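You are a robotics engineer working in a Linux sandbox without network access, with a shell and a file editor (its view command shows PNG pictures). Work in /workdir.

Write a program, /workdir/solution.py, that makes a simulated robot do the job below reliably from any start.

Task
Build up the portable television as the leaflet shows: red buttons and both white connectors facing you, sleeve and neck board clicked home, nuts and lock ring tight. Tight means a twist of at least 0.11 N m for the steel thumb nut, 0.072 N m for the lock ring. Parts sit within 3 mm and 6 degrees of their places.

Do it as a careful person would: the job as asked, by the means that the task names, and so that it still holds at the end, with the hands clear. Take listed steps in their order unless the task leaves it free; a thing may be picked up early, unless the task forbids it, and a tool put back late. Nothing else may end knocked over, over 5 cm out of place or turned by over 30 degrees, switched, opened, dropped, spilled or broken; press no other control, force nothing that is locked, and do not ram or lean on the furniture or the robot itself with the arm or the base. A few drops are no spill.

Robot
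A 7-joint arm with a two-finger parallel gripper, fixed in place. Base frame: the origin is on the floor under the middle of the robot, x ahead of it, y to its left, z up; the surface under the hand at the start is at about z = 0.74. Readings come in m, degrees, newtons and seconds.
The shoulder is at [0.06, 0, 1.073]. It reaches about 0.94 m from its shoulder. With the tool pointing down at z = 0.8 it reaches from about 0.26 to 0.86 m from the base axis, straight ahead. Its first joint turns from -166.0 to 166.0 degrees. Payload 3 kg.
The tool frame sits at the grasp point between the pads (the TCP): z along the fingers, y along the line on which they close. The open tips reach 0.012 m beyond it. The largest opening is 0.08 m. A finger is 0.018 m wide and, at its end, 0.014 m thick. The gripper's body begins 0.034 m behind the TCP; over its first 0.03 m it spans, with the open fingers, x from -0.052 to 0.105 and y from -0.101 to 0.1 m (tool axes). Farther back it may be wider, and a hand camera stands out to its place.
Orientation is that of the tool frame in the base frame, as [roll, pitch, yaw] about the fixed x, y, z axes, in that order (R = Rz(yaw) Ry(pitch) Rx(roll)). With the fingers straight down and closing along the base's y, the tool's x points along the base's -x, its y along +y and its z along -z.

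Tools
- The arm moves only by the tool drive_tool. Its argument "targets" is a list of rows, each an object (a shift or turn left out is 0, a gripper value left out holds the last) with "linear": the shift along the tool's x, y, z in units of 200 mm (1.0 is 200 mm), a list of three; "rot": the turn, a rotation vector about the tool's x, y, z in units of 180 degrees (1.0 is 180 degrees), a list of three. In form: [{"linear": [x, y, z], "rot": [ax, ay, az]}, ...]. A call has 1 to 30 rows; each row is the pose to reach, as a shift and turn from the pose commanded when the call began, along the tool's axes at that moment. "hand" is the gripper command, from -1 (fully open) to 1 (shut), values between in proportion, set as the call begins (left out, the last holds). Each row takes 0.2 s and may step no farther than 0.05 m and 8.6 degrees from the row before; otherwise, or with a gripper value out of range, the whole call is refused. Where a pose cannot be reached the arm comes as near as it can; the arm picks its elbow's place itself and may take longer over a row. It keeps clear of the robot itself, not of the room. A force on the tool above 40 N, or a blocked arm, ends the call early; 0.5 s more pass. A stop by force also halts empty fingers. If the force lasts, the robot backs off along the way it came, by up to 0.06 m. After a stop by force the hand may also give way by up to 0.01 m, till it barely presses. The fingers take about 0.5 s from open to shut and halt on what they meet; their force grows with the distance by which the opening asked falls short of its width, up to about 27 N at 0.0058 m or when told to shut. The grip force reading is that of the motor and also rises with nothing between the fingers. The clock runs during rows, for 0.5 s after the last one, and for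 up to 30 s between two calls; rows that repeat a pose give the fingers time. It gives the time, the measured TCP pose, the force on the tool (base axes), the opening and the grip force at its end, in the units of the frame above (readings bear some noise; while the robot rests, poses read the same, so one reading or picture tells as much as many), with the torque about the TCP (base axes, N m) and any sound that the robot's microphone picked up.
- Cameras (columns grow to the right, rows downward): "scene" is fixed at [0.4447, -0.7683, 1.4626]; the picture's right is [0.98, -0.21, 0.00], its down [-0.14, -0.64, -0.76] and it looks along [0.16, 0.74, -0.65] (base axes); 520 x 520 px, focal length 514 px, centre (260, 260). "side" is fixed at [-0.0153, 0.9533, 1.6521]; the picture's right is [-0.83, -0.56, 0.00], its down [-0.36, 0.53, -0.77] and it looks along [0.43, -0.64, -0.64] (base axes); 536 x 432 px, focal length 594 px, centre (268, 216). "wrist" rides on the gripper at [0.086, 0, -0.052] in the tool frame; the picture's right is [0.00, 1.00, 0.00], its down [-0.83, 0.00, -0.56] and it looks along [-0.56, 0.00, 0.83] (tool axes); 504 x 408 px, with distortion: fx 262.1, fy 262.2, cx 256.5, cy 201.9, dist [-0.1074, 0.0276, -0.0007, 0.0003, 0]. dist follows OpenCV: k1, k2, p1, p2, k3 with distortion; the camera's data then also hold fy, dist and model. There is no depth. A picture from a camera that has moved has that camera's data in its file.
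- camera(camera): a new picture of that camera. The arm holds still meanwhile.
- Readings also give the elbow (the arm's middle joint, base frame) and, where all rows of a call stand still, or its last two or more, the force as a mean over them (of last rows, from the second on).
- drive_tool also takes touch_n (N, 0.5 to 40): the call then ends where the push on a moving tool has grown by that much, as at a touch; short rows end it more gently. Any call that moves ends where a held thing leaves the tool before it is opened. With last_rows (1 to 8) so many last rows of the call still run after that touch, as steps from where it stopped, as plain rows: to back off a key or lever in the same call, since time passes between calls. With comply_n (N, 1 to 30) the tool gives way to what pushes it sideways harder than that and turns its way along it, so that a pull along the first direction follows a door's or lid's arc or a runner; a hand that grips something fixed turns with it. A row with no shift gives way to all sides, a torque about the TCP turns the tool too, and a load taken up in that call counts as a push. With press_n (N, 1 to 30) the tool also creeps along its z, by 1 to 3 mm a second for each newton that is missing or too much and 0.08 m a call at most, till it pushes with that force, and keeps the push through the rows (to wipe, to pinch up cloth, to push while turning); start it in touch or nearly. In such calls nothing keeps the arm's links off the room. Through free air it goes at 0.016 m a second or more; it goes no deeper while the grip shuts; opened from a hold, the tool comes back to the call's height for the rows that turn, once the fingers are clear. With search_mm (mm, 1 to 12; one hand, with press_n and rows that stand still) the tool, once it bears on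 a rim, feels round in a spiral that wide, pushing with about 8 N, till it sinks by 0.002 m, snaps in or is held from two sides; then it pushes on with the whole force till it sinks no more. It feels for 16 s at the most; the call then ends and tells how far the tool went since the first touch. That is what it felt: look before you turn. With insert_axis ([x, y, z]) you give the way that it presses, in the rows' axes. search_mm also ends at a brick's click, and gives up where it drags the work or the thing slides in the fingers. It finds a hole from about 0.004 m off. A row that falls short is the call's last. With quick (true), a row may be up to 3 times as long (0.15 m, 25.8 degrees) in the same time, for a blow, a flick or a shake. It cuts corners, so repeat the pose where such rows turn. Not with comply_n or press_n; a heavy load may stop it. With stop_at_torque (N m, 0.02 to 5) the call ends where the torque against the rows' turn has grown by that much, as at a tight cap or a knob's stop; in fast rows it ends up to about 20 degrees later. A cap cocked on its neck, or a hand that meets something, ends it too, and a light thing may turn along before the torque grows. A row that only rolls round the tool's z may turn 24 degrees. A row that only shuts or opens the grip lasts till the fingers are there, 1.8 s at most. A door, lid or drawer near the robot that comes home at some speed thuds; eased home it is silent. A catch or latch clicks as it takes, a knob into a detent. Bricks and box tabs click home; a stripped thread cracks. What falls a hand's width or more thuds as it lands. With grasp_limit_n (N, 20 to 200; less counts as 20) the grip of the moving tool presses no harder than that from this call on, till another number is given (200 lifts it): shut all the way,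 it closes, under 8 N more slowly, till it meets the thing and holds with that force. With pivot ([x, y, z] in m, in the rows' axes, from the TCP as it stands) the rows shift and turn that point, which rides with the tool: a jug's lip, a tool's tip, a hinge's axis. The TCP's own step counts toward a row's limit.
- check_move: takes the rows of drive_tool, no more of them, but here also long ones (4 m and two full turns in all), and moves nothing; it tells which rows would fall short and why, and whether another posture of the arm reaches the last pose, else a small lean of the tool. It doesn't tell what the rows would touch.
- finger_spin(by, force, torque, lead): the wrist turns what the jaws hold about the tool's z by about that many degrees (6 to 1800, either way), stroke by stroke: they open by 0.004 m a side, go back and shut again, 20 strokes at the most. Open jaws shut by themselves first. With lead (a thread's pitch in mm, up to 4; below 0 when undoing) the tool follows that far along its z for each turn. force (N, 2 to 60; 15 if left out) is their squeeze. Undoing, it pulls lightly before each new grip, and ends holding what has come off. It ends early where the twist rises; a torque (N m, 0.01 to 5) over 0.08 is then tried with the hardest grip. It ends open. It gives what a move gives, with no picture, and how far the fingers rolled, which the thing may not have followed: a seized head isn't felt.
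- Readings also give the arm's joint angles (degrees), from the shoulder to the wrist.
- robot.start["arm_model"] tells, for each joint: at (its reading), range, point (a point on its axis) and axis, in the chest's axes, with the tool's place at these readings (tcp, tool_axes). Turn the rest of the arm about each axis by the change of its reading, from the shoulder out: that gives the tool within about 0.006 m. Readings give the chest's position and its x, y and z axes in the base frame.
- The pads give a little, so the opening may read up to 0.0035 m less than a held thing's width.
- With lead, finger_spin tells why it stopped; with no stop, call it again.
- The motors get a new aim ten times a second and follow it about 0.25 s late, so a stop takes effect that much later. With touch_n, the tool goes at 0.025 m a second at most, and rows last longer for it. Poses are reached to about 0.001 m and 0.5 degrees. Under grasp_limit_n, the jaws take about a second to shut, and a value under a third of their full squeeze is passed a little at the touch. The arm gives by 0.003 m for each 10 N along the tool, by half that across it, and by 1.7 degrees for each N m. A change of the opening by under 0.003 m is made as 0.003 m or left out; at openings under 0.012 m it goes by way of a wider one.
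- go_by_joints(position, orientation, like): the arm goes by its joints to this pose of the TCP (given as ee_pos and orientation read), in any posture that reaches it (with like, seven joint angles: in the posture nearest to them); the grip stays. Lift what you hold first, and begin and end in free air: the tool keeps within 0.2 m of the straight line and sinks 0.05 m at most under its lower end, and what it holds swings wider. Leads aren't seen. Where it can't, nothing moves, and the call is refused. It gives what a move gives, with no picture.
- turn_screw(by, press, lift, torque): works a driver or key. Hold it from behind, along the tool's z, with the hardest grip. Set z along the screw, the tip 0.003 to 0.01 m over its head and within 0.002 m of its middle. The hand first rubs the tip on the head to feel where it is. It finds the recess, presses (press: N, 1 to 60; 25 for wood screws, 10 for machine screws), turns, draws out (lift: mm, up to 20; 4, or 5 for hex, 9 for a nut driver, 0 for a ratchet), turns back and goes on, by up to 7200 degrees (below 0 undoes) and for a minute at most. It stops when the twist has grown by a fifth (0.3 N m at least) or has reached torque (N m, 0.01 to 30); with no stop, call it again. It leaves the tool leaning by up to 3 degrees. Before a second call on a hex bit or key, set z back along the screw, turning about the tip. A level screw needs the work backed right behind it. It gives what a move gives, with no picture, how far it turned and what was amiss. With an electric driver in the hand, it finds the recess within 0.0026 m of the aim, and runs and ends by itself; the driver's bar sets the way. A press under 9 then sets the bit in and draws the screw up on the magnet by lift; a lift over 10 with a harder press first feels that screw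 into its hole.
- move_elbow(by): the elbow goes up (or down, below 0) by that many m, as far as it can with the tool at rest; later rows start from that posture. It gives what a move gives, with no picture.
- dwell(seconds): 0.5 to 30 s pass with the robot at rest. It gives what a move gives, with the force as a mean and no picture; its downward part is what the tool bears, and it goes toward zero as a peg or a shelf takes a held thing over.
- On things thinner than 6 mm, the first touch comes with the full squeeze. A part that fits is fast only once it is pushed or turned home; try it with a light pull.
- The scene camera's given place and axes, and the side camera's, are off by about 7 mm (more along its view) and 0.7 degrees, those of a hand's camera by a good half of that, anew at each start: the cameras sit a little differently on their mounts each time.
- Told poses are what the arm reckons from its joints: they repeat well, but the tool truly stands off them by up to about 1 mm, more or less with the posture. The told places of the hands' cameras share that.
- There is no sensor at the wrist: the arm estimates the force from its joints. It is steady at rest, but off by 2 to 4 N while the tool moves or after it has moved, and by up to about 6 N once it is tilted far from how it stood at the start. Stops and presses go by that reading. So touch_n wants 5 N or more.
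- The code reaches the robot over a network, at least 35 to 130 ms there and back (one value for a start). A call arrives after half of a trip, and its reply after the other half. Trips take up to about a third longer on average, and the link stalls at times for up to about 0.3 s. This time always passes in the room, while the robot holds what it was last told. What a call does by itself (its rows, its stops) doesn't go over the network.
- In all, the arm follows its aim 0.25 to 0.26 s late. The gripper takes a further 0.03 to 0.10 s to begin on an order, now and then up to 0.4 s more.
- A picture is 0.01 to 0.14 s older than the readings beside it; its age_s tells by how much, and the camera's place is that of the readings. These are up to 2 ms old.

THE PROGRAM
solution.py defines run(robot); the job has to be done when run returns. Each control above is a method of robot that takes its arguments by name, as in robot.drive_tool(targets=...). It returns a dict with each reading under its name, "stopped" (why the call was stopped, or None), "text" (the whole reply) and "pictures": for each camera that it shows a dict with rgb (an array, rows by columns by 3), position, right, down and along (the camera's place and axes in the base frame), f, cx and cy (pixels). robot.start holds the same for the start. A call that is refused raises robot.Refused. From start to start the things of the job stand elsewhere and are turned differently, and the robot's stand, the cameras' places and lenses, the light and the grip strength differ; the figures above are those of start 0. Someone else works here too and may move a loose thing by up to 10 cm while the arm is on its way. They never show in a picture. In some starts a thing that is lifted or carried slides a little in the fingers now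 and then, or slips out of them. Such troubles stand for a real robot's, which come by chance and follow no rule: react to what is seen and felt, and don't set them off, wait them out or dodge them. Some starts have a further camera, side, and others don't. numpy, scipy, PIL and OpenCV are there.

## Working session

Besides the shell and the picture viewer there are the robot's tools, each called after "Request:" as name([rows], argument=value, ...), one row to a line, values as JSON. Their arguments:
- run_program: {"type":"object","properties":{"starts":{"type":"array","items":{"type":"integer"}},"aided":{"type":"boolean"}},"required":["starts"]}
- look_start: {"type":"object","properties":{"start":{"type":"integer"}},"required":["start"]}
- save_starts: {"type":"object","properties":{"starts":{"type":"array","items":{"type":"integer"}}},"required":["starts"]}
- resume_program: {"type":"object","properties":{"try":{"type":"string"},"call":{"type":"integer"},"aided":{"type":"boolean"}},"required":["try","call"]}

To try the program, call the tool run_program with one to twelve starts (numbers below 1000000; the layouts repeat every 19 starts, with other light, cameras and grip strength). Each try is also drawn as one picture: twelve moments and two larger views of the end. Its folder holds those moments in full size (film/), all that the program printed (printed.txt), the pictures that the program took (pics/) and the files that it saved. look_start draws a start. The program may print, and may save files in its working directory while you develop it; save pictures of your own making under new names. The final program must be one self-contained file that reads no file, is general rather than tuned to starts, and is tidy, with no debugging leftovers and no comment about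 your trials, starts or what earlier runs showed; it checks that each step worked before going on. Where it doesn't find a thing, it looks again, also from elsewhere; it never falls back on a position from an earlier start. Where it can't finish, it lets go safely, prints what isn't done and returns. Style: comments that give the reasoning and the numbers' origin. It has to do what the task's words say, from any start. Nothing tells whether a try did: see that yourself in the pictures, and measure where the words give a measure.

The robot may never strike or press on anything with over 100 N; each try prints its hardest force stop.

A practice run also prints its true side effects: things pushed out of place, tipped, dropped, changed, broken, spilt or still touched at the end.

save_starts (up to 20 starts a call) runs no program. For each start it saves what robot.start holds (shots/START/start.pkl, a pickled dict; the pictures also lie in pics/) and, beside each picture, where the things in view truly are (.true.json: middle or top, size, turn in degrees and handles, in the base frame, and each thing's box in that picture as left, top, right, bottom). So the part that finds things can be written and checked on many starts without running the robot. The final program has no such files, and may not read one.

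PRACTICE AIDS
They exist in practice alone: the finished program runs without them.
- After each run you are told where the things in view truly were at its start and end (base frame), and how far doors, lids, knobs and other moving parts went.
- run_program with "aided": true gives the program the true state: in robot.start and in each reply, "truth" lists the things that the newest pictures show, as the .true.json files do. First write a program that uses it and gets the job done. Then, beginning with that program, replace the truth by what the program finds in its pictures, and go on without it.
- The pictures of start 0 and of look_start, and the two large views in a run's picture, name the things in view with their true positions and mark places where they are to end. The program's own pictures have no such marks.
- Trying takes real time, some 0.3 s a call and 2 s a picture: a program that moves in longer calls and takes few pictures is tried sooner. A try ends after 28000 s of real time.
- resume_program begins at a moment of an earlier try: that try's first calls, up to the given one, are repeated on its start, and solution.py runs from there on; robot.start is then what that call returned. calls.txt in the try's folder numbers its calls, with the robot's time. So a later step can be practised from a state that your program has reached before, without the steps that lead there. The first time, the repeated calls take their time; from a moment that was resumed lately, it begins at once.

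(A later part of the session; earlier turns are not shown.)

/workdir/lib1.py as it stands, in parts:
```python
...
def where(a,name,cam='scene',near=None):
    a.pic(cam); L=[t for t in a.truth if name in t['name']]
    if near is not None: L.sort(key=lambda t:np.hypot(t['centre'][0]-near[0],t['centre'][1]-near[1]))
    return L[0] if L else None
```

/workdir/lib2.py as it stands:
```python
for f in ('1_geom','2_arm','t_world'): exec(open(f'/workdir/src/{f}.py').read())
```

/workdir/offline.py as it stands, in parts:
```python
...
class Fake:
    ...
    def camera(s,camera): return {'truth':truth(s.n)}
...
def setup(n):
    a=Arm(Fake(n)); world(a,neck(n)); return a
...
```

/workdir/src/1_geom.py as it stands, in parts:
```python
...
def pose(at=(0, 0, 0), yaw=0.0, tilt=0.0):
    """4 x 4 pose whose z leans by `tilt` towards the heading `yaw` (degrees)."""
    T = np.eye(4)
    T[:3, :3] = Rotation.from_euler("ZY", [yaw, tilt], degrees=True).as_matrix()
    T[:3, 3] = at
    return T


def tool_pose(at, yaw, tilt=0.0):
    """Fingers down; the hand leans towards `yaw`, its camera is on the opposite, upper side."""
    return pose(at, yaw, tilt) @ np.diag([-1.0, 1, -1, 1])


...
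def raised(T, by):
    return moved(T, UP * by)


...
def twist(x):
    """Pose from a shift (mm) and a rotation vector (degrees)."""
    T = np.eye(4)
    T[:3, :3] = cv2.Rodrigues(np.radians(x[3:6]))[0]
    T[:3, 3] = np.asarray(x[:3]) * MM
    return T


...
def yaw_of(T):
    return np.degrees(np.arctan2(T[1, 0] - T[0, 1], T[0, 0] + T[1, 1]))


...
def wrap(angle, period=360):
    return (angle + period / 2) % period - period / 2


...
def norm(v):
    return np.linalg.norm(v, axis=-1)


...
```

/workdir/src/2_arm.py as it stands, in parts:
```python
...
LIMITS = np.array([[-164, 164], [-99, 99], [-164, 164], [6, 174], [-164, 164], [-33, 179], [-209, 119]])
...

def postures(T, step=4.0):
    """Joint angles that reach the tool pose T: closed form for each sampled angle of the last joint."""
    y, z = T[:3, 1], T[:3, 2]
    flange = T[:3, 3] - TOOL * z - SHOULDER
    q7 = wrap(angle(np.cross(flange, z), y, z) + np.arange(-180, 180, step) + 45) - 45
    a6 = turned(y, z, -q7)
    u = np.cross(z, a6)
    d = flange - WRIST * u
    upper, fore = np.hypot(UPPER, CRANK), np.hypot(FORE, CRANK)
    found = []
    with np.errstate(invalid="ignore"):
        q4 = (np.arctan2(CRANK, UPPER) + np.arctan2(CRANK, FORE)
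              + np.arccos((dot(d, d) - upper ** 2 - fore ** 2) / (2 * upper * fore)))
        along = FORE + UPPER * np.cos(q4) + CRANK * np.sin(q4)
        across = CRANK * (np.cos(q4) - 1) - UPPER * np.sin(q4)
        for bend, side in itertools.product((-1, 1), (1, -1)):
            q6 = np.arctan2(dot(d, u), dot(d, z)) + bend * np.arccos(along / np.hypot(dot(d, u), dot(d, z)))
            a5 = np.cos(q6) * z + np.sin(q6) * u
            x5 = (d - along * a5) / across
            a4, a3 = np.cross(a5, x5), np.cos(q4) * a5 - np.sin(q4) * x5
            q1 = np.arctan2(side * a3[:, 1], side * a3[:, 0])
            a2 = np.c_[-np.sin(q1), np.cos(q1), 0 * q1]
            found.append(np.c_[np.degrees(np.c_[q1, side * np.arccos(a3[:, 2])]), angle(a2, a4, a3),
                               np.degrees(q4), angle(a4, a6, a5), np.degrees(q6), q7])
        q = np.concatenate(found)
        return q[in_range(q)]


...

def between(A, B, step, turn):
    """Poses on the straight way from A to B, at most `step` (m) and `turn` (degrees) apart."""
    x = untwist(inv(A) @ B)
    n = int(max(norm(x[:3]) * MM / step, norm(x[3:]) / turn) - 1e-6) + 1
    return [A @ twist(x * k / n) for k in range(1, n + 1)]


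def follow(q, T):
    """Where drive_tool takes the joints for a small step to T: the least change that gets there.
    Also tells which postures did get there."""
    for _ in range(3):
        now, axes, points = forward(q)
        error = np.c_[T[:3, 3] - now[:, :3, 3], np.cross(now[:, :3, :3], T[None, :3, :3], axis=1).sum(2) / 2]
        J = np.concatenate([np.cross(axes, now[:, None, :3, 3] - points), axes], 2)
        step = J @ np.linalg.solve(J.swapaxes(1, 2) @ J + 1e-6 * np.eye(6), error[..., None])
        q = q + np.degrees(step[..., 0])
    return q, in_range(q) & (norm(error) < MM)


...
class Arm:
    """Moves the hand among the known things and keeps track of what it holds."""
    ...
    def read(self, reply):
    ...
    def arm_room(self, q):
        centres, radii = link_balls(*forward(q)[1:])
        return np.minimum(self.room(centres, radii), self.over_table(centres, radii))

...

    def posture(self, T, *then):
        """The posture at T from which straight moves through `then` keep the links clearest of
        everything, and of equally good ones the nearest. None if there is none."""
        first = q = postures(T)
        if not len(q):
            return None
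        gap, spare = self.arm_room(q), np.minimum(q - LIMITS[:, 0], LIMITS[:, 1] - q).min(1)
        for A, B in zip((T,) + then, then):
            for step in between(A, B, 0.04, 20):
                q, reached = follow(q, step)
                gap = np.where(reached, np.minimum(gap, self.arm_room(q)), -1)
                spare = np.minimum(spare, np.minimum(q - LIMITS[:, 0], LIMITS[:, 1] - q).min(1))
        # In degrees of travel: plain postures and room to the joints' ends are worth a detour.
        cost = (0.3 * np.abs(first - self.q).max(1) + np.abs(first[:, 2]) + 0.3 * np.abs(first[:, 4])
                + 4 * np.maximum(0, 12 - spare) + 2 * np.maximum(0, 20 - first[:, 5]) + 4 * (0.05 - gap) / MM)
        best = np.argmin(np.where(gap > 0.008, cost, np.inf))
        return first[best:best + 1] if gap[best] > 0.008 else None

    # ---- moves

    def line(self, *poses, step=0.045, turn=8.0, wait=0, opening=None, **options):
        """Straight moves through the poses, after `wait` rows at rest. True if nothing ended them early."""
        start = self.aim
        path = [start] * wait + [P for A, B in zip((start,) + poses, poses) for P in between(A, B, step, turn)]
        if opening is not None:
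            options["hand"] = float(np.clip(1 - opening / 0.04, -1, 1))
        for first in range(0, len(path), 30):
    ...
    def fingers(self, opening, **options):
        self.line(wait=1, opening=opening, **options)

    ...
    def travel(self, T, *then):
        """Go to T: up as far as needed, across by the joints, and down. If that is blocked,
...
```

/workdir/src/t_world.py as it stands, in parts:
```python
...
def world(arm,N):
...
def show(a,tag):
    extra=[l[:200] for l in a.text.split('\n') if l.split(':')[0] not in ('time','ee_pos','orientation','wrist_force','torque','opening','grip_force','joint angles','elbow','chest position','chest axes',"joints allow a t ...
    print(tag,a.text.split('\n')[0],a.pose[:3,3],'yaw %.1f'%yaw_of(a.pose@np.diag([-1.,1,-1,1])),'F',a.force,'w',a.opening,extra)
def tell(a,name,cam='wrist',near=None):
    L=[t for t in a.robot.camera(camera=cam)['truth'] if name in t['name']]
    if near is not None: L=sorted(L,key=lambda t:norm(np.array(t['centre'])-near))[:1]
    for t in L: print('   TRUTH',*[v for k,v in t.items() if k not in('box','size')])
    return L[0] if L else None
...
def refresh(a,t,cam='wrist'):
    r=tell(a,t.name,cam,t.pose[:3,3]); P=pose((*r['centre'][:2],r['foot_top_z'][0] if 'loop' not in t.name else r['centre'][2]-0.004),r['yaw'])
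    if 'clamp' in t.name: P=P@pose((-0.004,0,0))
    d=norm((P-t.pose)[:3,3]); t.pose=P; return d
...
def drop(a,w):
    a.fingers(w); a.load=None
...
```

```bash
cd /workdir && python3 - <<'E'
s=open('/workdir/src/2_arm.py').read()
i=s.index("    def posture("); j=s.index("    # ---- moves")
s=s[:i]+'''    def posture(self, T, *then):
        """The posture at T from which straight moves through `then` keep the links clearest of
        everything, and of equally good ones the plainest and nearest. None if there is none."""
        first = q = postures(T)
        if not len(q):
            return None
        gap, cost = self.arm_room(q), strain(q)
        for A, B in zip((T,) + then, then):
            for step in between(A, B, 0.04, 12):
                q, reached = follow(q, step)
                gap, cost = np.where(reached, np.minimum(gap, self.arm_room(q)), -1), np.maximum(cost, strain(q))
        cost += 0.3 * np.abs(first - self.q).max(1) + 4 * (0.05 - gap) / MM
        best = np.argmin(np.where(gap > 0.008, cost, np.inf))
        return first[best:best + 1] if gap[best] > 0.008 else None

'''+s[j:]
s=s.replace('''def between(''','''def strain(q):
    """What a posture is worth avoiding, in degrees of travel: a swivelled elbow, a twisted forearm,
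    a joint near its end, and a straight wrist, from which small moves swing the arm far."""
    spare = np.minimum(q - LIMITS[:, 0], LIMITS[:, 1] - q).min(1)
    return np.abs(q[:, 2]) + 0.3 * np.abs(q[:, 4]) + 4 * np.maximum(0, 12 - spare) + 2 * np.maximum(0, 20 - q[:, 5])


def between(''')
s=s.replace("def postures(T, step=4.0)","def postures(T, step=3.0)")
open('/workdir/src/2_arm.py','w').write(s)
E
cat > solution.py <<'E'
exec(open('/workdir/lib2.py').read())
def run(robot):
    a=Arm(robot)
    N=np.array([0.625,max(t['centre'][1] for t in robot.camera(camera='scene')['truth'] if 'purity' in t['name'])+0.26,0])
    world(a,N); a.edge=0.21; L=get(a,'loop')
    F=min((L.pose@pose(yaw=s) for s in (0,180)),key=lambda F:F[0,0])   # held side at +x of F
    G=tool_pose((0.09,0,0.0135),-90); E=pose((0.18,0.41,TABLE),165)@pose((-0.09,0,0))
    way=[F@G,raised(F@G,0.01)]; mid=pose((0.38,0.36,TABLE),yaw_of(F)); way.append(raised(mid@G,0.01))
    for k in (1,2,3): way.append(raised(pose(mid[:3,3]+(E-mid)[:3,3]*k/3,yaw_of(F)+wrap(165-yaw_of(F))*k/3)@G,0.01))
    a.fingers(0.025); a.travel(raised(way[0],0.04),*way); a.line(raised(way[0],0.005)); a.line(way[0],step=0.003); a.fingers(0); a.line(*way[1:],step=0.03); a.line(raised(a.aim,-0.009)); show(a,'edge'); a.fingers(0.024); refresh(a,L)
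    if abs(L.pose[0,3]-0.26)<0.03: E=L.pose@pose(yaw=0 if L.pose[0,0]<0 else 180)
    else: L.pose=E
    T=E@pose((0.09,0,0.004),0,40)@tool_pose((0,0,0),-90); arc=[E@pose((-0.09,0,0.004),0,-t)@pose((0.09,0,-0.004))@inv(E)@T for t in (20,40)]
    V0=E@tool_pose((0.09,0,0.04),-90); a.line(V0); pre=T@pose((0,0,-0.03)); a.travel(V0,pre,T,*arc); print(a.q); a.line(pre,T); print(a.q); a.fingers(0); show(a,'deep')
    a.load,a.grasp=L,inv(a.pose)@E
    a.line(*arc,raised(arc[-1],0.1)); show(a,'up'); tell(a,'loop','scene'); robot.camera(camera='wrist')
    P=[(-110,1.17,0),(-110,0.996,0),(0,0.996,10),(38,0.996,25),(44,0.95,36),(50,0.905,38),(68,0.873,38),(82,0.84,38),(87,0.818,38)]
    Ts=[pose(N+[0,y*MM,z])@twist([0,0,0,-r,0,0])@tool_pose((0,0,0),0) for y,z,r in P]
    a.travel(*Ts); show(a,'there'); tell(a,'loop','scene')
    for T in Ts[1:]:
        a.line(T,step=0.03); tell(a,'loop','scene')
    show(a,'laid'); drop(a,0.022); tell(a,'loop','scene'); a.line(a.aim@pose((0,0,-0.05))); show(a,'rel'); refresh(a,L,'scene'); a.robot.camera(camera='wrist')
E
for n in 11 9 2 3; do python3 offline.py $n 2>&1 | grep -v TRUTH | cut -c1-150 | tail -8; done
```

```text
[[151.4215  56.2801 -52.0958 141.4042  20.9021  22.4689  10.4949]]
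deep time: 15.6 [0.18  0.41  0.744] yaw 75.0 F [0 0 0] w 0.0 []
!! not reached [0.2207 0.3991 0.893 ] [[144.6807  -3.9175 -77.7319 150.5627  -7.5693  30.4865  -1.4897]]
!! not reached [0.2207 0.3991 0.9264] [[138.1215 -17.3943 -72.6469 148.7568 -26.5912  39.6548  12.3271]]
up time: 18.0 [0.2207 0.3991 0.9597] yaw 75.0 F [0 0 0] w 0.0 []
there time: 21.7 [ 0.625 -0.19   1.17 ] yaw 0.0 F [0 0 0] w 0.0 []
laid time: 30.7 [0.625 0.007 0.818] yaw 0.0 F [0 0 0] w 0.0 []
rel time: 32.5 [0.625  0.0378 0.8574] yaw 0.0 F [0 0 0] w 0.022 []
[[151.4215  56.2801 -52.0958 141.4042  20.9021  22.4689  10.4949]]
deep time: 18.1 [0.18  0.41  0.744] yaw 75.0 F [0 0 0] w 0.0 []
!! not reached [0.2207 0.3991 0.893 ] [[144.6807  -3.9175 -77.7319 150.5627  -7.5693  30.4865  -1.4897]]
!! not reached [0.2207 0.3991 0.9264] [[138.1215 -17.3943 -72.6469 148.7568 -26.5912  39.6548  12.3271]]
up time: 20.5 [0.2207 0.3991 0.9597] yaw 75.0 F [0 0 0] w 0.0 []
there time: 24.2 [ 0.625 -0.19   1.17 ] yaw 0.0 F [0 0 0] w 0.0 []
laid time: 33.2 [0.625 0.007 0.818] yaw 0.0 F [0 0 0] w 0.0 []
rel time: 35.0 [0.625  0.0378 0.8574] yaw 0.0 F [0 0 0] w 0.022 []
[[151.4215  56.2801 -52.0958 141.4042  20.9021  22.4689  10.4949]]
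deep time: 14.9 [0.18  0.41  0.744] yaw 75.0 F [0 0 0] w 0.0 []
!! not reached [0.2207 0.3991 0.893 ] [[144.6807  -3.9175 -77.7319 150.5627  -7.5693  30.4865  -1.4897]]
!! not reached [0.2207 0.3991 0.9264] [[138.1215 -17.3943 -72.6469 148.7568 -26.5912  39.6548  12.3271]]
up time: 17.3 [0.2207 0.3991 0.9597] yaw 75.0 F [0 0 0] w 0.0 []
there time: 21.0 [ 0.625 -0.19   1.17 ] yaw 0.0 F [0 0 0] w 0.0 []
laid time: 30.0 [0.625 0.007 0.818] yaw 0.0 F [0 0 0] w 0.0 []
rel time: 31.8 [0.625  0.0378 0.8574] yaw 0.0 F [0 0 0] w 0.022 []
[[151.4215  56.2801 -52.0958 141.4042  20.9021  22.4689  10.4949]]
deep time: 14.6 [0.18  0.41  0.744] yaw 75.0 F [0 0 0] w 0.0 []
!! not reached [0.2207 0.3991 0.893 ] [[144.6807  -3.9175 -77.7319 150.5627  -7.5693  30.4865  -1.4897]]
!! not reached [0.2207 0.3991 0.9264] [[138.1215 -17.3943 -72.6469 148.7568 -26.5912  39.6548  12.3271]]
up time: 17.0 [0.2207 0.3991 0.9597] yaw 75.0 F [0 0 0] w 0.0 []
there time: 19.8 [0.625 0.01  1.17 ] yaw -0.0 F [0 0 0] w 0.0 []
laid time: 28.8 [0.625 0.207 0.818] yaw -0.0 F [0 0 0] w 0.0 []
rel time: 30.6 [0.625  0.2378 0.8574] yaw -0.0 F [0 0 0] w 0.022 []
```

```bash
cd /workdir && python3 - <<'E'
s=open('/workdir/src/2_arm.py').read()
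s=s.replace('''        gap, cost = self.arm_room(q), strain(q)
''','''        gap, cost, gone = self.arm_room(q), strain(q), np.abs(first - self.q).max(1)
''').replace('''                q, reached = follow(q, step)
                gap, cost = np.where(reached, np.minimum(gap, self.arm_room(q)), -1), np.maximum(cost, strain(q))
        cost += 0.3 * np.abs(first - self.q).max(1) + 4''','''                (q, reached), last = follow(q, step), q
                gap = np.where(reached, np.minimum(gap, self.arm_room(q)), -1)
                cost, gone = np.maximum(cost, strain(q)), gone + np.abs(q - last)[:, :4].sum(1)
        cost += 0.3 * gone + 4''')
open('/workdir/src/2_arm.py','w').write(s)
E
for n in 11 3; do python3 offline.py $n 2>&1 | grep -v TRUTH | cut -c1-150 | tail -8; done
```

```text
[[151.4215  56.2801 -52.0958 141.4042  20.9021  22.4689  10.4949]]
deep time: 15.6 [0.18  0.41  0.744] yaw 75.0 F [0 0 0] w 0.0 []
!! not reached [0.2207 0.3991 0.893 ] [[144.6807  -3.9175 -77.7319 150.5627  -7.5693  30.4865  -1.4897]]
!! not reached [0.2207 0.3991 0.9264] [[138.1215 -17.3943 -72.6469 148.7568 -26.5912  39.6548  12.3271]]
up time: 18.0 [0.2207 0.3991 0.9597] yaw 75.0 F [0 0 0] w 0.0 []
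there time: 21.7 [ 0.625 -0.19   1.17 ] yaw 0.0 F [0 0 0] w 0.0 []
laid time: 30.7 [0.625 0.007 0.818] yaw 0.0 F [0 0 0] w 0.0 []
rel time: 32.5 [0.625  0.0378 0.8574] yaw 0.0 F [0 0 0] w 0.022 []
[[151.4215  56.2801 -52.0958 141.4042  20.9021  22.4689  10.4949]]
deep time: 14.6 [0.18  0.41  0.744] yaw 75.0 F [0 0 0] w 0.0 []
!! not reached [0.2207 0.3991 0.893 ] [[144.6807  -3.9175 -77.7319 150.5627  -7.5693  30.4865  -1.4897]]
!! not reached [0.2207 0.3991 0.9264] [[138.1215 -17.3943 -72.6469 148.7568 -26.5912  39.6548  12.3271]]
up time: 17.0 [0.2207 0.3991 0.9597] yaw 75.0 F [0 0 0] w 0.0 []
there time: 19.8 [0.625 0.01  1.17 ] yaw -0.0 F [0 0 0] w 0.0 []
laid time: 28.8 [0.625 0.207 0.818] yaw -0.0 F [0 0 0] w 0.0 []
rel time: 30.6 [0.625  0.2378 0.8574] yaw -0.0 F [0 0 0] w 0.022 []
```

```bash
cd /workdir && python3 - <<'E'
exec(open('/workdir/offline.py').read())
a=setup(2); a.edge=0.21; a.things=a.things[:3]
E_=pose((0.18,0.41,TABLE),165)@pose((-0.09,0,0))
T=E_@pose((0.09,0,0.004),0,40)@tool_pose((0,0,0),-90); arc=[E_@pose((-0.09,0,0.004),0,-t)@pose((0.09,0,-0.004))@inv(E_)@T for t in (20,40)]
V0=E_@tool_pose((0.09,0,0.04),-90); way=[V0,T@pose((0,0,-0.03)),T,*arc]
for st in (3,1):
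    Q=postures(V0,st); print(len(Q)); print(Q.round(0)[::1 if st==3 else 4])
E
```

```text
62
[[ 148.   47.  -62.  142.   77.   42.  -52.]
 [ 141.   39.  -56.  143.   70.   34.  -49.]
 [ 135.   34.  -51.  144.   64.   29.  -46.]
 [ 130.   30.  -46.  144.   59.   25.  -43.]
 [ 125.   28.  -41.  145.   54.   22.  -40.]
 [ 120.   26.  -37.  146.   50.   20.  -37.]
 [ 116.   24.  -33.  146.   45.   18.  -34.]
 [ 111.   23.  -30.  147.   41.   17.  -31.]
 [ 107.   22.  -26.  147.   37.   16.  -28.]
 [ 103.   21.  -23.  148.   33.   15.  -25.]
 [  99.   21.  -19.  148.   29.   14.  -22.]
 [  95.   20.  -16.  148.   25.   13.  -19.]
 [  91.   20.  -14.  149.   20.   13.  -16.]
 [  88.   19.  -11.  149.   16.   13.  -13.]
 [  84.   19.   -8.  149.   12.   12.  -10.]
 [  81.   19.   -5.  149.    8.   12.   -7.]
 [  77.   19.   -3.  149.    4.   12.   -4.]
 [  74.   19.   -0.  149.   -0.   12.   -1.]
 [  70.   19.    3.  149.   -4.   12.    2.]
 [  67.   19.    5.  149.   -8.   12.    5.]
 [  63.   19.    8.  149.  -12.   12.    8.]
 [  60.   19.   11.  149.  -16.   13.   11.]
 [  56.   20.   14.  149.  -20.   13.   14.]
 [  52.   20.   16.  148.  -25.   13.   17.]
 [  48.   21.   19.  148.  -29.   14.   20.]
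 [  44.   21.   23.  148.  -33.   15.   23.]
 [  40.   22.   26.  147.  -37.   16.   26.]
 [  36.   23.   30.  147.  -41.   17.   29.]
 [  32.   24.   33.  146.  -45.   18.   32.]
 [  27.   26.   37.  146.  -50.   20.   35.]
 [  22.   28.   41.  145.  -54.   22.   38.]
 [  17.   30.   46.  144.  -59.   25.   41.]
 [  12.   34.   51.  144.  -64.   29.   44.]
 [   6.   39.   56.  143.  -70.   34.   47.]
 [  -1.   47.   62.  142.  -77.   42.   50.]
 [ -32.  -47.  118.  142.   77.   42.  -52.]
 [ -39.  -39.  124.  143.   70.   34.  -49.]
 [ -45.  -34.  129.  144.   64.   29.  -46.]
 [ -50.  -30.  134.  144.   59.   25.  -43.]
 [ -55.  -28.  139.  145.   54.   22.  -40.]
 [ -60.  -26.  143.  146.   50.   20.  -37.]
 [ -64.  -24.  147.  146.   45.   18.  -34.]
 [ -69.  -23.  150.  147.   41.   17.  -31.]
 [ -73.  -22.  154.  147.   37.   16.  -28.]
 [ -77.  -21.  157.  148.   33.   15.  -25.]
 [ -81.  -21.  161.  148.   29.   14.  -22.]
 [-132.  -21. -161.  148.  -29.   14.   20.]
 [-136.  -21. -157.  148.  -33.   15.   23.]
 [-140.  -22. -154.  147.  -37.   16.   26.]
 [-144.  -23. -150.  147.  -41.   17.   29.]
 [-148.  -24. -147.  146.  -45.   18.   32.]
 [-153.  -26. -143.  146.  -50.   20.   35.]
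 [-158.  -28. -139.  145.  -54.   22.   38.]
 [  62.   37.   16.  115.  161.  -31. -163.]
 [  60.   37.   19.  115.  158.  -31. -160.]
 [ -19.   96.   78.  142. -103.   87.   50.]
 [  87.   37.  -19.  115. -158.  -31. -202.]
 [  85.   37.  -16.  115. -161.  -31. -199.]
 [-120.  -37. -161.  115.  158.  -31. -160.]
 [ -14.  -96.  102.  142.  103.   87.  -52.]
 [ 161.  -96. -102.  142. -103.   87.   50.]
 [ -93.  -37.  161.  115. -158.  -31. -202.]]
182
[[ 154.   59.  -69.  142.   84.   53.  -54.]
 [ 143.   41.  -58.  143.   72.   36.  -50.]
 [ 135.   34.  -51.  144.   64.   29.  -46.]
 [ 128.   29.  -44.  145.   57.   24.  -42.]
 [ 122.   26.  -39.  145.   51.   21.  -38.]
 [ 116.   24.  -33.  146.   45.   18.  -34.]
 [ 110.   23.  -28.  147.   40.   17.  -30.]
 [ 104.   21.  -24.  148.   34.   15.  -26.]
 [  99.   21.  -19.  148.   29.   14.  -22.]
 [  94.   20.  -15.  149.   23.   13.  -18.]
 [  89.   19.  -12.  149.   18.   13.  -14.]
 [  84.   19.   -8.  149.   12.   12.  -10.]
 [  79.   19.   -4.  149.    7.   12.   -6.]
 [  75.   19.   -1.  149.    1.   12.   -2.]
 [  70.   19.    3.  149.   -4.   12.    2.]
 [  66.   19.    6.  149.  -10.   12.    6.]
 [  61.   19.   10.  149.  -15.   12.   10.]
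 [  56.   20.   14.  149.  -20.   13.   14.]
 [  51.   20.   17.  148.  -26.   14.   18.]
 [  46.   21.   22.  148.  -31.   15.   22.]
 [  40.   22.   26.  147.  -37.   16.   26.]
 [  35.   23.   31.  147.  -43.   17.   30.]
 [  29.   25.   36.  146.  -48.   20.   34.]
 [  22.   28.   41.  145.  -54.   22.   38.]
 [  16.   31.   48.  144.  -61.   26.   42.]
 [   8.   37.   54.  143.  -68.   32.   46.]
 [  -1.   47.   62.  142.  -77.   42.   50.]
 [ -29.  -51.  115.  142.   80.   46.  -53.]
 [ -39.  -39.  124.  143.   70.   34.  -49.]
 [ -47.  -32.  131.  144.   62.   27.  -45.]
 [ -53.  -28.  137.  145.   56.   23.  -41.]
 [ -60.  -26.  143.  146.   50.   20.  -37.]
 [ -66.  -24.  148.  146.   44.   18.  -33.]
 [ -72.  -22.  153.  147.   38.   16.  -29.]
 [ -77.  -21.  157.  148.   33.   15.  -25.]
 [ -82.  -20.  162.  148.   27.   14.  -21.]
 [-134.  -21. -158.  148.  -31.   15.   22.]
 [-140.  -22. -154.  147.  -37.   16.   26.]
 [-145.  -23. -149.  147.  -43.   17.   30.]
 [-151.  -25. -144.  146.  -48.   20.   34.]
 [-158.  -28. -139.  145.  -54.   22.   38.]
 [  62.   37.   16.  115.  161.  -31. -163.]
 [ -19.   96.   78.  142. -103.   87.   50.]
 [  87.   37.  -18.  115. -159.  -31. -201.]
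 [-120.  -37. -161.  115.  158.  -31. -160.]
 [ 161.  -96. -102.  142. -103.   87.   50.]]
```

```bash
cd /workdir && python3 - <<'E'
exec(open('/workdir/offline.py').read())
a=setup(2); a.edge=0.21; a.things=a.things[:3]
E_=pose((0.18,0.41,TABLE),165)@pose((-0.09,0,0))
T=E_@pose((0.09,0,0.004),0,40)@tool_pose((0,0,0),-90); arc=[E_@pose((-0.09,0,0.004),0,-t)@pose((0.09,0,-0.004))@inv(E_)@T for t in (20,40)]
V0=E_@tool_pose((0.09,0,0.04),-90); way=[V0,T@pose((0,0,-0.03)),T,*arc]
first=q=postures(V0)[:35:2]; gap,cost,gone=a.arm_room(q),strain(q),0; allok=True
for A,B in zip(way,way[1:]):
    for step in between(A,B,0.04,12):
        (q,reached),last=follow(q,step),q; allok&=reached
        gap=np.minimum(gap,a.arm_room(q)); cost,gone=np.maximum(cost,strain(q)),gone+np.abs(q-last)[:,:4].sum(1)
    if B is T: qT=q
print(np.c_[first[:,2],qT,allok,gap*1000,cost,gone].round(0))
E
```

```text
[[-62. 165.  76. -58. 138.  57.  36. -14.   0.  50. 147. 140.]
 [-51. 160.  67. -55. 139.  45.  29.  -6.   0.  50. 122. 166.]
 [-41. 156.  62. -54. 140.  35.  26.   1.   1.  50. 104. 185.]
 [-33. 153.  58. -53. 141.  25.  23.   8.   1.  50.  87. 198.]
 [-26. 150.  54. -51. 142.  15.  22.  15.   0.  50.  70. 207.]
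 [-19. 146.  51. -50. 142.   5.  21.  22.   0.  50.  59. 223.]
 [-14. 142.  47. -49. 142.  -6.  21.  30.   0.  50.  57. 234.]
 [ -8. 138.  44. -47. 142. -18.  22.  38.   0.  50.  55. 240.]
 [ -3. 132.  40. -43. 141. -29.  24.  47.   0.  50.  53. 236.]
 [  3. 123.  36. -37. 140. -41.  28.  54.   0.  50.  49. 224.]
 [  8. 113.  33. -28. 138. -50.  32.  61.   0.  50.  43. 207.]
 [ 14. 101.  31. -17. 137. -58.  37.  65.   0.  50.  34. 189.]
 [ 19.  90.  29.  -6. 137. -64.  42.  68.   0.  50.  40. 176.]
 [ 26.  78.  30.   6. 136. -68.  46.  71.   0.  50.  45. 169.]
 [ 33.  66.  31.  17. 136. -73.  51.  73.   0.  50.  50. 168.]
 [ 41.  56.  33.  27. 135. -77.  57.  74.   0.  50.  58. 176.]
 [ 51.  45.  37.  37. 135. -81.  63.  75.   0.  50.  78. 185.]
 [ 62.  33.  45.  49. 135. -87.  72.  76.   1.  50.  96. 171.]]
```

```bash
cd /workdir && python3 - <<'E'
s=open('/workdir/src/2_arm.py').read()
s=s.replace("    for _ in range(3):\n        now","    for _ in range(4):\n        now").replace("(norm(error) < MM)","(norm(error) < 2 * MM)")
s=s.replace("cost += 0.3 * gone + 4 * (0.05 - gap) / MM","cost += 0.3 * gone + ((0.05 - gap) / MM) ** 2 / 10")
open('/workdir/src/2_arm.py','w').write(s)
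E
for n in 11 3; do python3 offline.py $n 2>&1 | grep -v TRUTH | cut -c1-150 | tail -8; done
```

```text
edge time: 10.1 [0.18   0.41   0.7545] yaw 75.0 F [0 0 0] w 0.0 []
[[ 55.9945  19.5765  13.5103 148.747  -20.4153  12.968   13.6861]]
[[100.1744  30.3553 -15.859  137.3629 -58.5156  37.4268  65.5944]]
deep time: 15.2 [0.18  0.41  0.744] yaw 75.0 F [0 0 0] w 0.0 []
up time: 17.6 [0.2207 0.3991 0.9597] yaw 75.0 F [0 0 0] w 0.0 []
there time: 21.1 [ 0.625 -0.19   1.17 ] yaw -0.0 F [0 0 0] w 0.0 []
laid time: 30.1 [0.625 0.007 0.818] yaw -0.0 F [0 0 0] w 0.0 []
rel time: 31.9 [0.625  0.0378 0.8574] yaw -0.0 F [0 0 0] w 0.022 []
edge time: 9.1 [0.18   0.41   0.7545] yaw 75.0 F [0 0 0] w 0.0 []
[[ 55.9945  19.5765  13.5103 148.747  -20.4153  12.968   13.6861]]
[[100.1744  30.3553 -15.859  137.3629 -58.5156  37.4268  65.5944]]
deep time: 14.3 [0.18  0.41  0.744] yaw 75.0 F [0 0 0] w 0.0 []
up time: 16.7 [0.2207 0.3991 0.9597] yaw 75.0 F [0 0 0] w 0.0 []
there time: 19.4 [0.625 0.01  1.17 ] yaw -0.0 F [0 0 0] w 0.0 []
laid time: 28.4 [0.625 0.207 0.818] yaw -0.0 F [0 0 0] w 0.0 []
rel time: 30.2 [0.625  0.2378 0.8574] yaw -0.0 F [0 0 0] w 0.022 []
```

Request:
run_program(starts=[28,21,24], aided=true)

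```text
start 28: the program ran to its end; ended at 39 s after 44 calls; force stops 0; side effects: none; picture: runs/034_start28/film.png
truly, at the start (base frame, m): oval speaker middle [0.939, 0.078, 0.754], turned 168.0 degrees; button board middle [0.711, -0.37, 0.768], turned -90.0 degrees; degaussing loop middle [0.577, 0.163, 0.744], turned 79.0 degrees; deflection yoke middle [0.748, 0.255, 0.766], turned -90.0 degrees; yoke clamp middle [0.615, -0.545, 0.745], turned 90.0 degrees; purity ring middle [0.635, -0.41, 0.761], turned -90.0 degrees; purity ring middle [0.555, -0.34, 0.761], turned -90.0 degrees; four-pole ring middle [0.555, -0.48, 0.761], turned -90.0 degrees; four-pole ring middle [0.635, -0.34, 0.761], turned -90.0 degrees; six-pole ring middle [0.555, -0.41, 0.761], turned -90.0 degrees; six-pole ring middle [0.635, -0.48, 0.761], turned -90.0 degrees; steel thumb nut middle [0.766, -0.29, 0.748], turned -111.0 degrees; steel thumb nut middle [0.769, -0.356, 0.748], turned -6.0 degrees; magnet sleeve middle [0.792, -0.429, 0.755], turned -93.0 degrees; lock ring middle [0.752, -0.543, 0.745], turned -83.0 degrees; neck board middle [0.834, 0.032, 0.751], turned 139.0 degrees
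truly, at the end (base frame, m): oval speaker middle [0.939, 0.078, 0.754], turned 168.0 degrees; button board middle [0.711, -0.37, 0.768], turned -90.0 degrees; degaussing loop middle [0.625, -0.082, 0.784], turned -90.0 degrees; deflection yoke middle [0.748, 0.255, 0.766], turned -90.0 degrees; yoke clamp middle [0.615, -0.545, 0.745], turned 90.0 degrees; purity ring middle [0.635, -0.41, 0.761], turned -90.0 degrees; purity ring middle [0.555, -0.34, 0.761], turned -90.0 degrees; four-pole ring middle [0.555, -0.48, 0.761], turned -90.0 degrees; four-pole ring middle [0.635, -0.34, 0.761], turned -90.0 degrees; six-pole ring middle [0.555, -0.41, 0.761], turned -90.0 degrees; six-pole ring middle [0.635, -0.48, 0.761], turned -90.0 degrees; steel thumb nut middle [0.766, -0.29, 0.748], turned -111.0 degrees; steel thumb nut middle [0.769, -0.356, 0.748], turned -6.0 degrees; magnet sleeve middle [0.792, -0.429, 0.755], turned -93.0 degrees; lock ring middle [0.752, -0.543, 0.745], turned -83.0 degrees; neck board middle [0.834, 0.032, 0.751], turned 139.0 degrees
edge time: 14.3 [0.1801 0.41   0.7545] yaw 75.0 F [-0.7  1.1  1.1] w 0.0069 []
   TRUTH degaussing loop [0.267, 0.387, 0.744] -15.0 0 [0.738, 0.75]
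[[ 55.8  19.7  13.7 148.7 -20.5  13.   13.9]]
[[ 96.5  29.9 -12.4 137.1 -60.1  38.8  66.4]]
deep time: 20.4 [0.1798 0.4105 0.7443] yaw 74.9 F [-1.   0.8 -0.1] w 0.0073 []
up time: 22.8 [0.2204 0.3984 0.96  ] yaw 74.9 F [ 0.4 -1.6 -0.4] w 0.0073 []
   TRUTH degaussing loop [0.287, 0.38, 0.902] -15.0 40 [0.836, 0.967]
there time: 27.9 [ 0.6249 -0.1893  1.1698] yaw 0.1 F [-1.2  0.6 -0.2] w 0.0071 []
   TRUTH degaussing loop [0.625, -0.245, 1.098] -90.0 52 [1.019, 1.176]
   TRUTH degaussing loop [0.625, -0.246, 0.923] -90.0 52 [0.845, 1.002]
   TRUTH degaussing loop [0.625, -0.146, 0.933] -90.0 43 [0.863, 1.002]
   TRUTH degaussing loop [0.625, -0.121, 0.948] -90.0 31 [0.894, 1.002]
   TRUTH degaussing loop [0.625, -0.12, 0.913] -90.0 23 [0.87, 0.956]
   TRUTH degaussing loop [0.624, -0.115, 0.869] -90.0 22 [0.828, 0.91]
   TRUTH degaussing loop [0.625, -0.096, 0.836] -90.0 24 [0.792, 0.879]
   TRUTH degaussing loop [0.625, -0.086, 0.81] -90.0 18 [0.775, 0.845]
   TRUTH degaussing loop [0.625, -0.083, 0.8] -90.0 11 [0.777, 0.823]
laid time: 37.2 [0.6249 0.0068 0.818 ] yaw -0.1 F [0.2 0.9 1.9] w 0.0069 []
   TRUTH degaussing loop [0.625, -0.084, 0.794] -90.0 7 [0.777, 0.812]
rel time: 39.2 [0.6246 0.0382 0.8572] yaw 0.0 F [-0.9 -0.5  1.2] w 0.0221 []
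   TRUTH degaussing loop [0.625, -0.082, 0.784] -90.0 0 [0.778, 0.79]

start 21: the program ran to its end; ended at 38 s after 43 calls; force stops 1, the hardest at 40 N; side effects: none; picture: runs/034_start21/film.png
truly, at the start (base frame, m): oval speaker middle [0.934, 0.037, 0.754], turned -17.0 degrees; button board middle [0.711, -0.37, 0.768], turned -90.0 degrees; degaussing loop middle [0.533, 0.208, 0.744], turned -56.0 degrees; deflection yoke middle [0.76, 0.195, 0.766], turned 46.0 degrees; yoke clamp middle [0.786, -0.418, 0.745], turned 41.0 degrees; purity ring middle [0.635, -0.41, 0.761], turned -90.0 degrees; purity ring middle [0.555, -0.34, 0.761], turned -90.0 degrees; four-pole ring middle [0.555, -0.48, 0.761], turned -90.0 degrees; four-pole ring middle [0.635, -0.34, 0.761], turned -90.0 degrees; six-pole ring middle [0.555, -0.41, 0.761], turned -90.0 degrees; six-pole ring middle [0.635, -0.48, 0.761], turned -90.0 degrees; steel thumb nut middle [0.745, 0.112, 0.748], turned -80.0 degrees; steel thumb nut middle [0.785, -0.218, 0.748], turned 165.0 degrees; magnet sleeve middle [0.465, -0.341, 0.755], turned -4.0 degrees; lock ring middle [0.675, -0.539, 0.745], turned 105.0 degrees; neck board middle [0.816, -0.023, 0.751], turned 44.0 degrees
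truly, at the end (base frame, m): oval speaker middle [0.934, 0.037, 0.754], turned -17.0 degrees; button board middle [0.711, -0.37, 0.768], turned -90.0 degrees; degaussing loop middle [0.625, -0.082, 0.784], turned -90.0 degrees; deflection yoke middle [0.76, 0.195, 0.766], turned 46.0 degrees; yoke clamp middle [0.786, -0.418, 0.745], turned 41.0 degrees; purity ring middle [0.635, -0.41, 0.761], turned -90.0 degrees; purity ring middle [0.555, -0.34, 0.761], turned -90.0 degrees; four-pole ring middle [0.555, -0.48, 0.761], turned -90.0 degrees; four-pole ring middle [0.635, -0.34, 0.761], turned -90.0 degrees; six-pole ring middle [0.555, -0.41, 0.761], turned -90.0 degrees; six-pole ring middle [0.635, -0.48, 0.761], turned -90.0 degrees; steel thumb nut middle [0.745, 0.112, 0.748], turned -80.0 degrees; steel thumb nut middle [0.785, -0.218, 0.748], turned 165.0 degrees; magnet sleeve middle [0.465, -0.341, 0.755], turned -4.0 degrees; lock ring middle [0.675, -0.539, 0.745], turned 105.0 degrees; neck board middle [0.816, -0.023, 0.751], turned 44.0 degrees
edge time: 11.0 [0.1794 0.4101 0.755 ] yaw 75.0 F [0.4 0.6 1.2] w 0.0067 []
   TRUTH degaussing loop [0.267, 0.386, 0.744] -15.0 0 [0.738, 0.75]
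[[ 56.4  19.6  13.  148.8 -20.9  12.9  14.2]]
[[ 96.5  29.9 -12.2 137.2 -60.5  39.   66.7]]
deep time: 17.3 [0.1797 0.4091 0.7442] yaw 75.0 F [ 1.4 -0.2  1.1] w 0.0069 []
up time: 19.7 [0.2203 0.3978 0.96  ] yaw 75.1 F [ 1.3 -1.3 -0.9] w 0.0069 []
   TRUTH degaussing loop [0.288, 0.38, 0.903] -15.0 39 [0.838, 0.968]
there time: 24.9 [ 0.6246 -0.1898  1.1705] yaw -0.2 F [-0.4 -1.2  0.4] w 0.0069 []
   TRUTH degaussing loop [0.624, -0.26, 1.112] -90.0 39 [1.048, 1.177]
   TRUTH degaussing loop [0.625, -0.26, 0.938] -90.0 39 [0.874, 1.003]
   TRUTH degaussing loop [0.625, -0.159, 0.952] -90.0 29 [0.9, 1.004]
   TRUTH degaussing loop [0.625, -0.13, 0.973] -90.0 15 [0.943, 1.003]
   TRUTH degaussing loop [0.625, -0.127, 0.944] -90.0 4 [0.932, 0.956]
   TRUTH degaussing loop [0.625, -0.121, 0.901] -90.0 2 [0.892, 0.911]
   TRUTH degaussing loop [0.626, -0.114, 0.885] -90.0 4 [0.873, 0.897]
   TRUTH degaussing loop [0.625, -0.088, 0.834] -90.0 4 [0.821, 0.847]
   TRUTH degaussing loop [0.625, -0.083, 0.812] -90.0 4 [0.799, 0.825]
laid time: 35.6 [0.6252 0.0076 0.8188] yaw 0.0 F [-1.1  0.6  0.1] w 0.0069 ['stops so far: 1, the hardest at 40 N']
   TRUTH degaussing loop [0.625, -0.082, 0.784] -90.0 0 [0.778, 0.79]
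rel time: 38.1 [0.6242 0.0381 0.8577] yaw 0.0 F [-0.5  0.1  0.7] w 0.0221 ['stops so far: 1, the hardest at 40 N']
   TRUTH degaussing loop [0.625, -0.082, 0.784] -90.0 0 [0.778, 0.79]

start 24: the program ran to its end; ended at 36 s after 42 calls; force stops 0; side effects: none; picture: runs/034_start24/film.png
truly, at the start (base frame, m): oval speaker middle [0.388, 0.101, 0.754], turned 7.0 degrees; button board middle [0.711, -0.27, 0.768], turned -90.0 degrees; degaussing loop middle [0.482, 0.328, 0.744], turned 97.0 degrees; deflection yoke middle [0.787, 0.275, 0.766], turned 161.0 degrees; yoke clamp middle [0.769, -0.193, 0.745], turned -110.0 degrees; purity ring middle [0.635, -0.31, 0.761], turned -90.0 degrees; purity ring middle [0.555, -0.24, 0.761], turned -90.0 degrees; four-pole ring middle [0.555, -0.38, 0.761], turned -90.0 degrees; four-pole ring middle [0.635, -0.24, 0.761], turned -90.0 degrees; six-pole ring middle [0.555, -0.31, 0.761], turned -90.0 degrees; six-pole ring middle [0.635, -0.38, 0.761], turned -90.0 degrees; steel thumb nut middle [0.781, 0.058, 0.748], turned -54.0 degrees; steel thumb nut middle [0.86, 0.101, 0.748], turned -60.0 degrees; magnet sleeve middle [0.762, -0.302, 0.755], turned 56.0 degrees; lock ring middle [0.747, -0.446, 0.745], turned -48.0 degrees; neck board middle [0.819, 0.174, 0.751], turned -32.0 degrees
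truly, at the end (base frame, m): oval speaker middle [0.388, 0.101, 0.754], turned 7.0 degrees; button board middle [0.711, -0.27, 0.768], turned -90.0 degrees; degaussing loop middle [0.316, 0.373, 0.744], turned 146.0 degrees; deflection yoke middle [0.787, 0.275, 0.766], turned 161.0 degrees; yoke clamp middle [0.769, -0.193, 0.745], turned -110.0 degrees; purity ring middle [0.635, -0.31, 0.761], turned -90.0 degrees; purity ring middle [0.555, -0.24, 0.761], turned -90.0 degrees; four-pole ring middle [0.555, -0.38, 0.761], turned -90.0 degrees; four-pole ring middle [0.635, -0.24, 0.761], turned -90.0 degrees; six-pole ring middle [0.555, -0.31, 0.761], turned -90.0 degrees; six-pole ring middle [0.635, -0.38, 0.761], turned -90.0 degrees; steel thumb nut middle [0.781, 0.058, 0.748], turned -54.0 degrees; steel thumb nut middle [0.86, 0.101, 0.748], turned -60.0 degrees; magnet sleeve middle [0.762, -0.302, 0.755], turned 56.0 degrees; lock ring middle [0.747, -0.446, 0.745], turned -48.0 degrees; neck board middle [0.819, 0.174, 0.751], turned -32.0 degrees
edge time: 10.9 [0.1976 0.4178 0.7546] yaw 67.6 F [-0.9 -0.2 -0.9] w 0.0 []
   TRUTH degaussing loop [0.316, 0.373, 0.744] 146.0 0 [0.738, 0.75]
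[[ 57.1  19.5  12.7 148.6 -19.8  13.3  13.4]]
[[ 97.9  30.  -13.7 137.3 -59.8  38.3  66.7]]
deep time: 16.9 [0.1803 0.4096 0.7441] yaw 74.7 F [ 0.7 -0.5 -2.2] w 0.0 []
up time: 19.3 [0.2203 0.3988 0.9602] yaw 75.1 F [ 0.2  0.6 -1.9] w 0.0 []
   TRUTH degaussing loop [0.316, 0.373, 0.744] 146.0 0 [0.738, 0.75]
there time: 23.7 [ 0.6245 -0.0906  1.1696] yaw -0.1 F [-0.1  1.9 -1.5] w 0.0 []
   TRUTH degaussing loop [0.316, 0.373, 0.744] 146.0 0 [0.738, 0.75]
   TRUTH degaussing loop [0.316, 0.373, 0.744] 146.0 0 [0.738, 0.75]
   TRUTH degaussing loop [0.316, 0.373, 0.744] 146.0 0 [0.738, 0.75]
   TRUTH degaussing loop [0.316, 0.373, 0.744] 146.0 0 [0.738, 0.75]
   TRUTH degaussing loop [0.316, 0.373, 0.744] 146.0 0 [0.738, 0.75]
   TRUTH degaussing loop [0.316, 0.373, 0.744] 146.0 0 [0.738, 0.75]
   TRUTH degaussing loop [0.316, 0.373, 0.744] 146.0 0 [0.738, 0.75]
   TRUTH degaussing loop [0.316, 0.373, 0.744] 146.0 0 [0.738, 0.75]
   TRUTH degaussing loop [0.316, 0.373, 0.744] 146.0 0 [0.738, 0.75]
laid time: 33.7 [0.6255 0.1071 0.8181] yaw 0.2 F [ 0.3 -1.8 -1.9] w 0.0 []
   TRUTH degaussing loop [0.316, 0.373, 0.744] 146.0 0 [0.738, 0.75]
rel time: 35.9 [0.6245 0.138  0.8575] yaw 0.2 F [-0.6  0.5 -3.3] w 0.022 []
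   TRUTH degaussing loop [0.316, 0.373, 0.744] 146.0 0 [0.738, 0.75]
```

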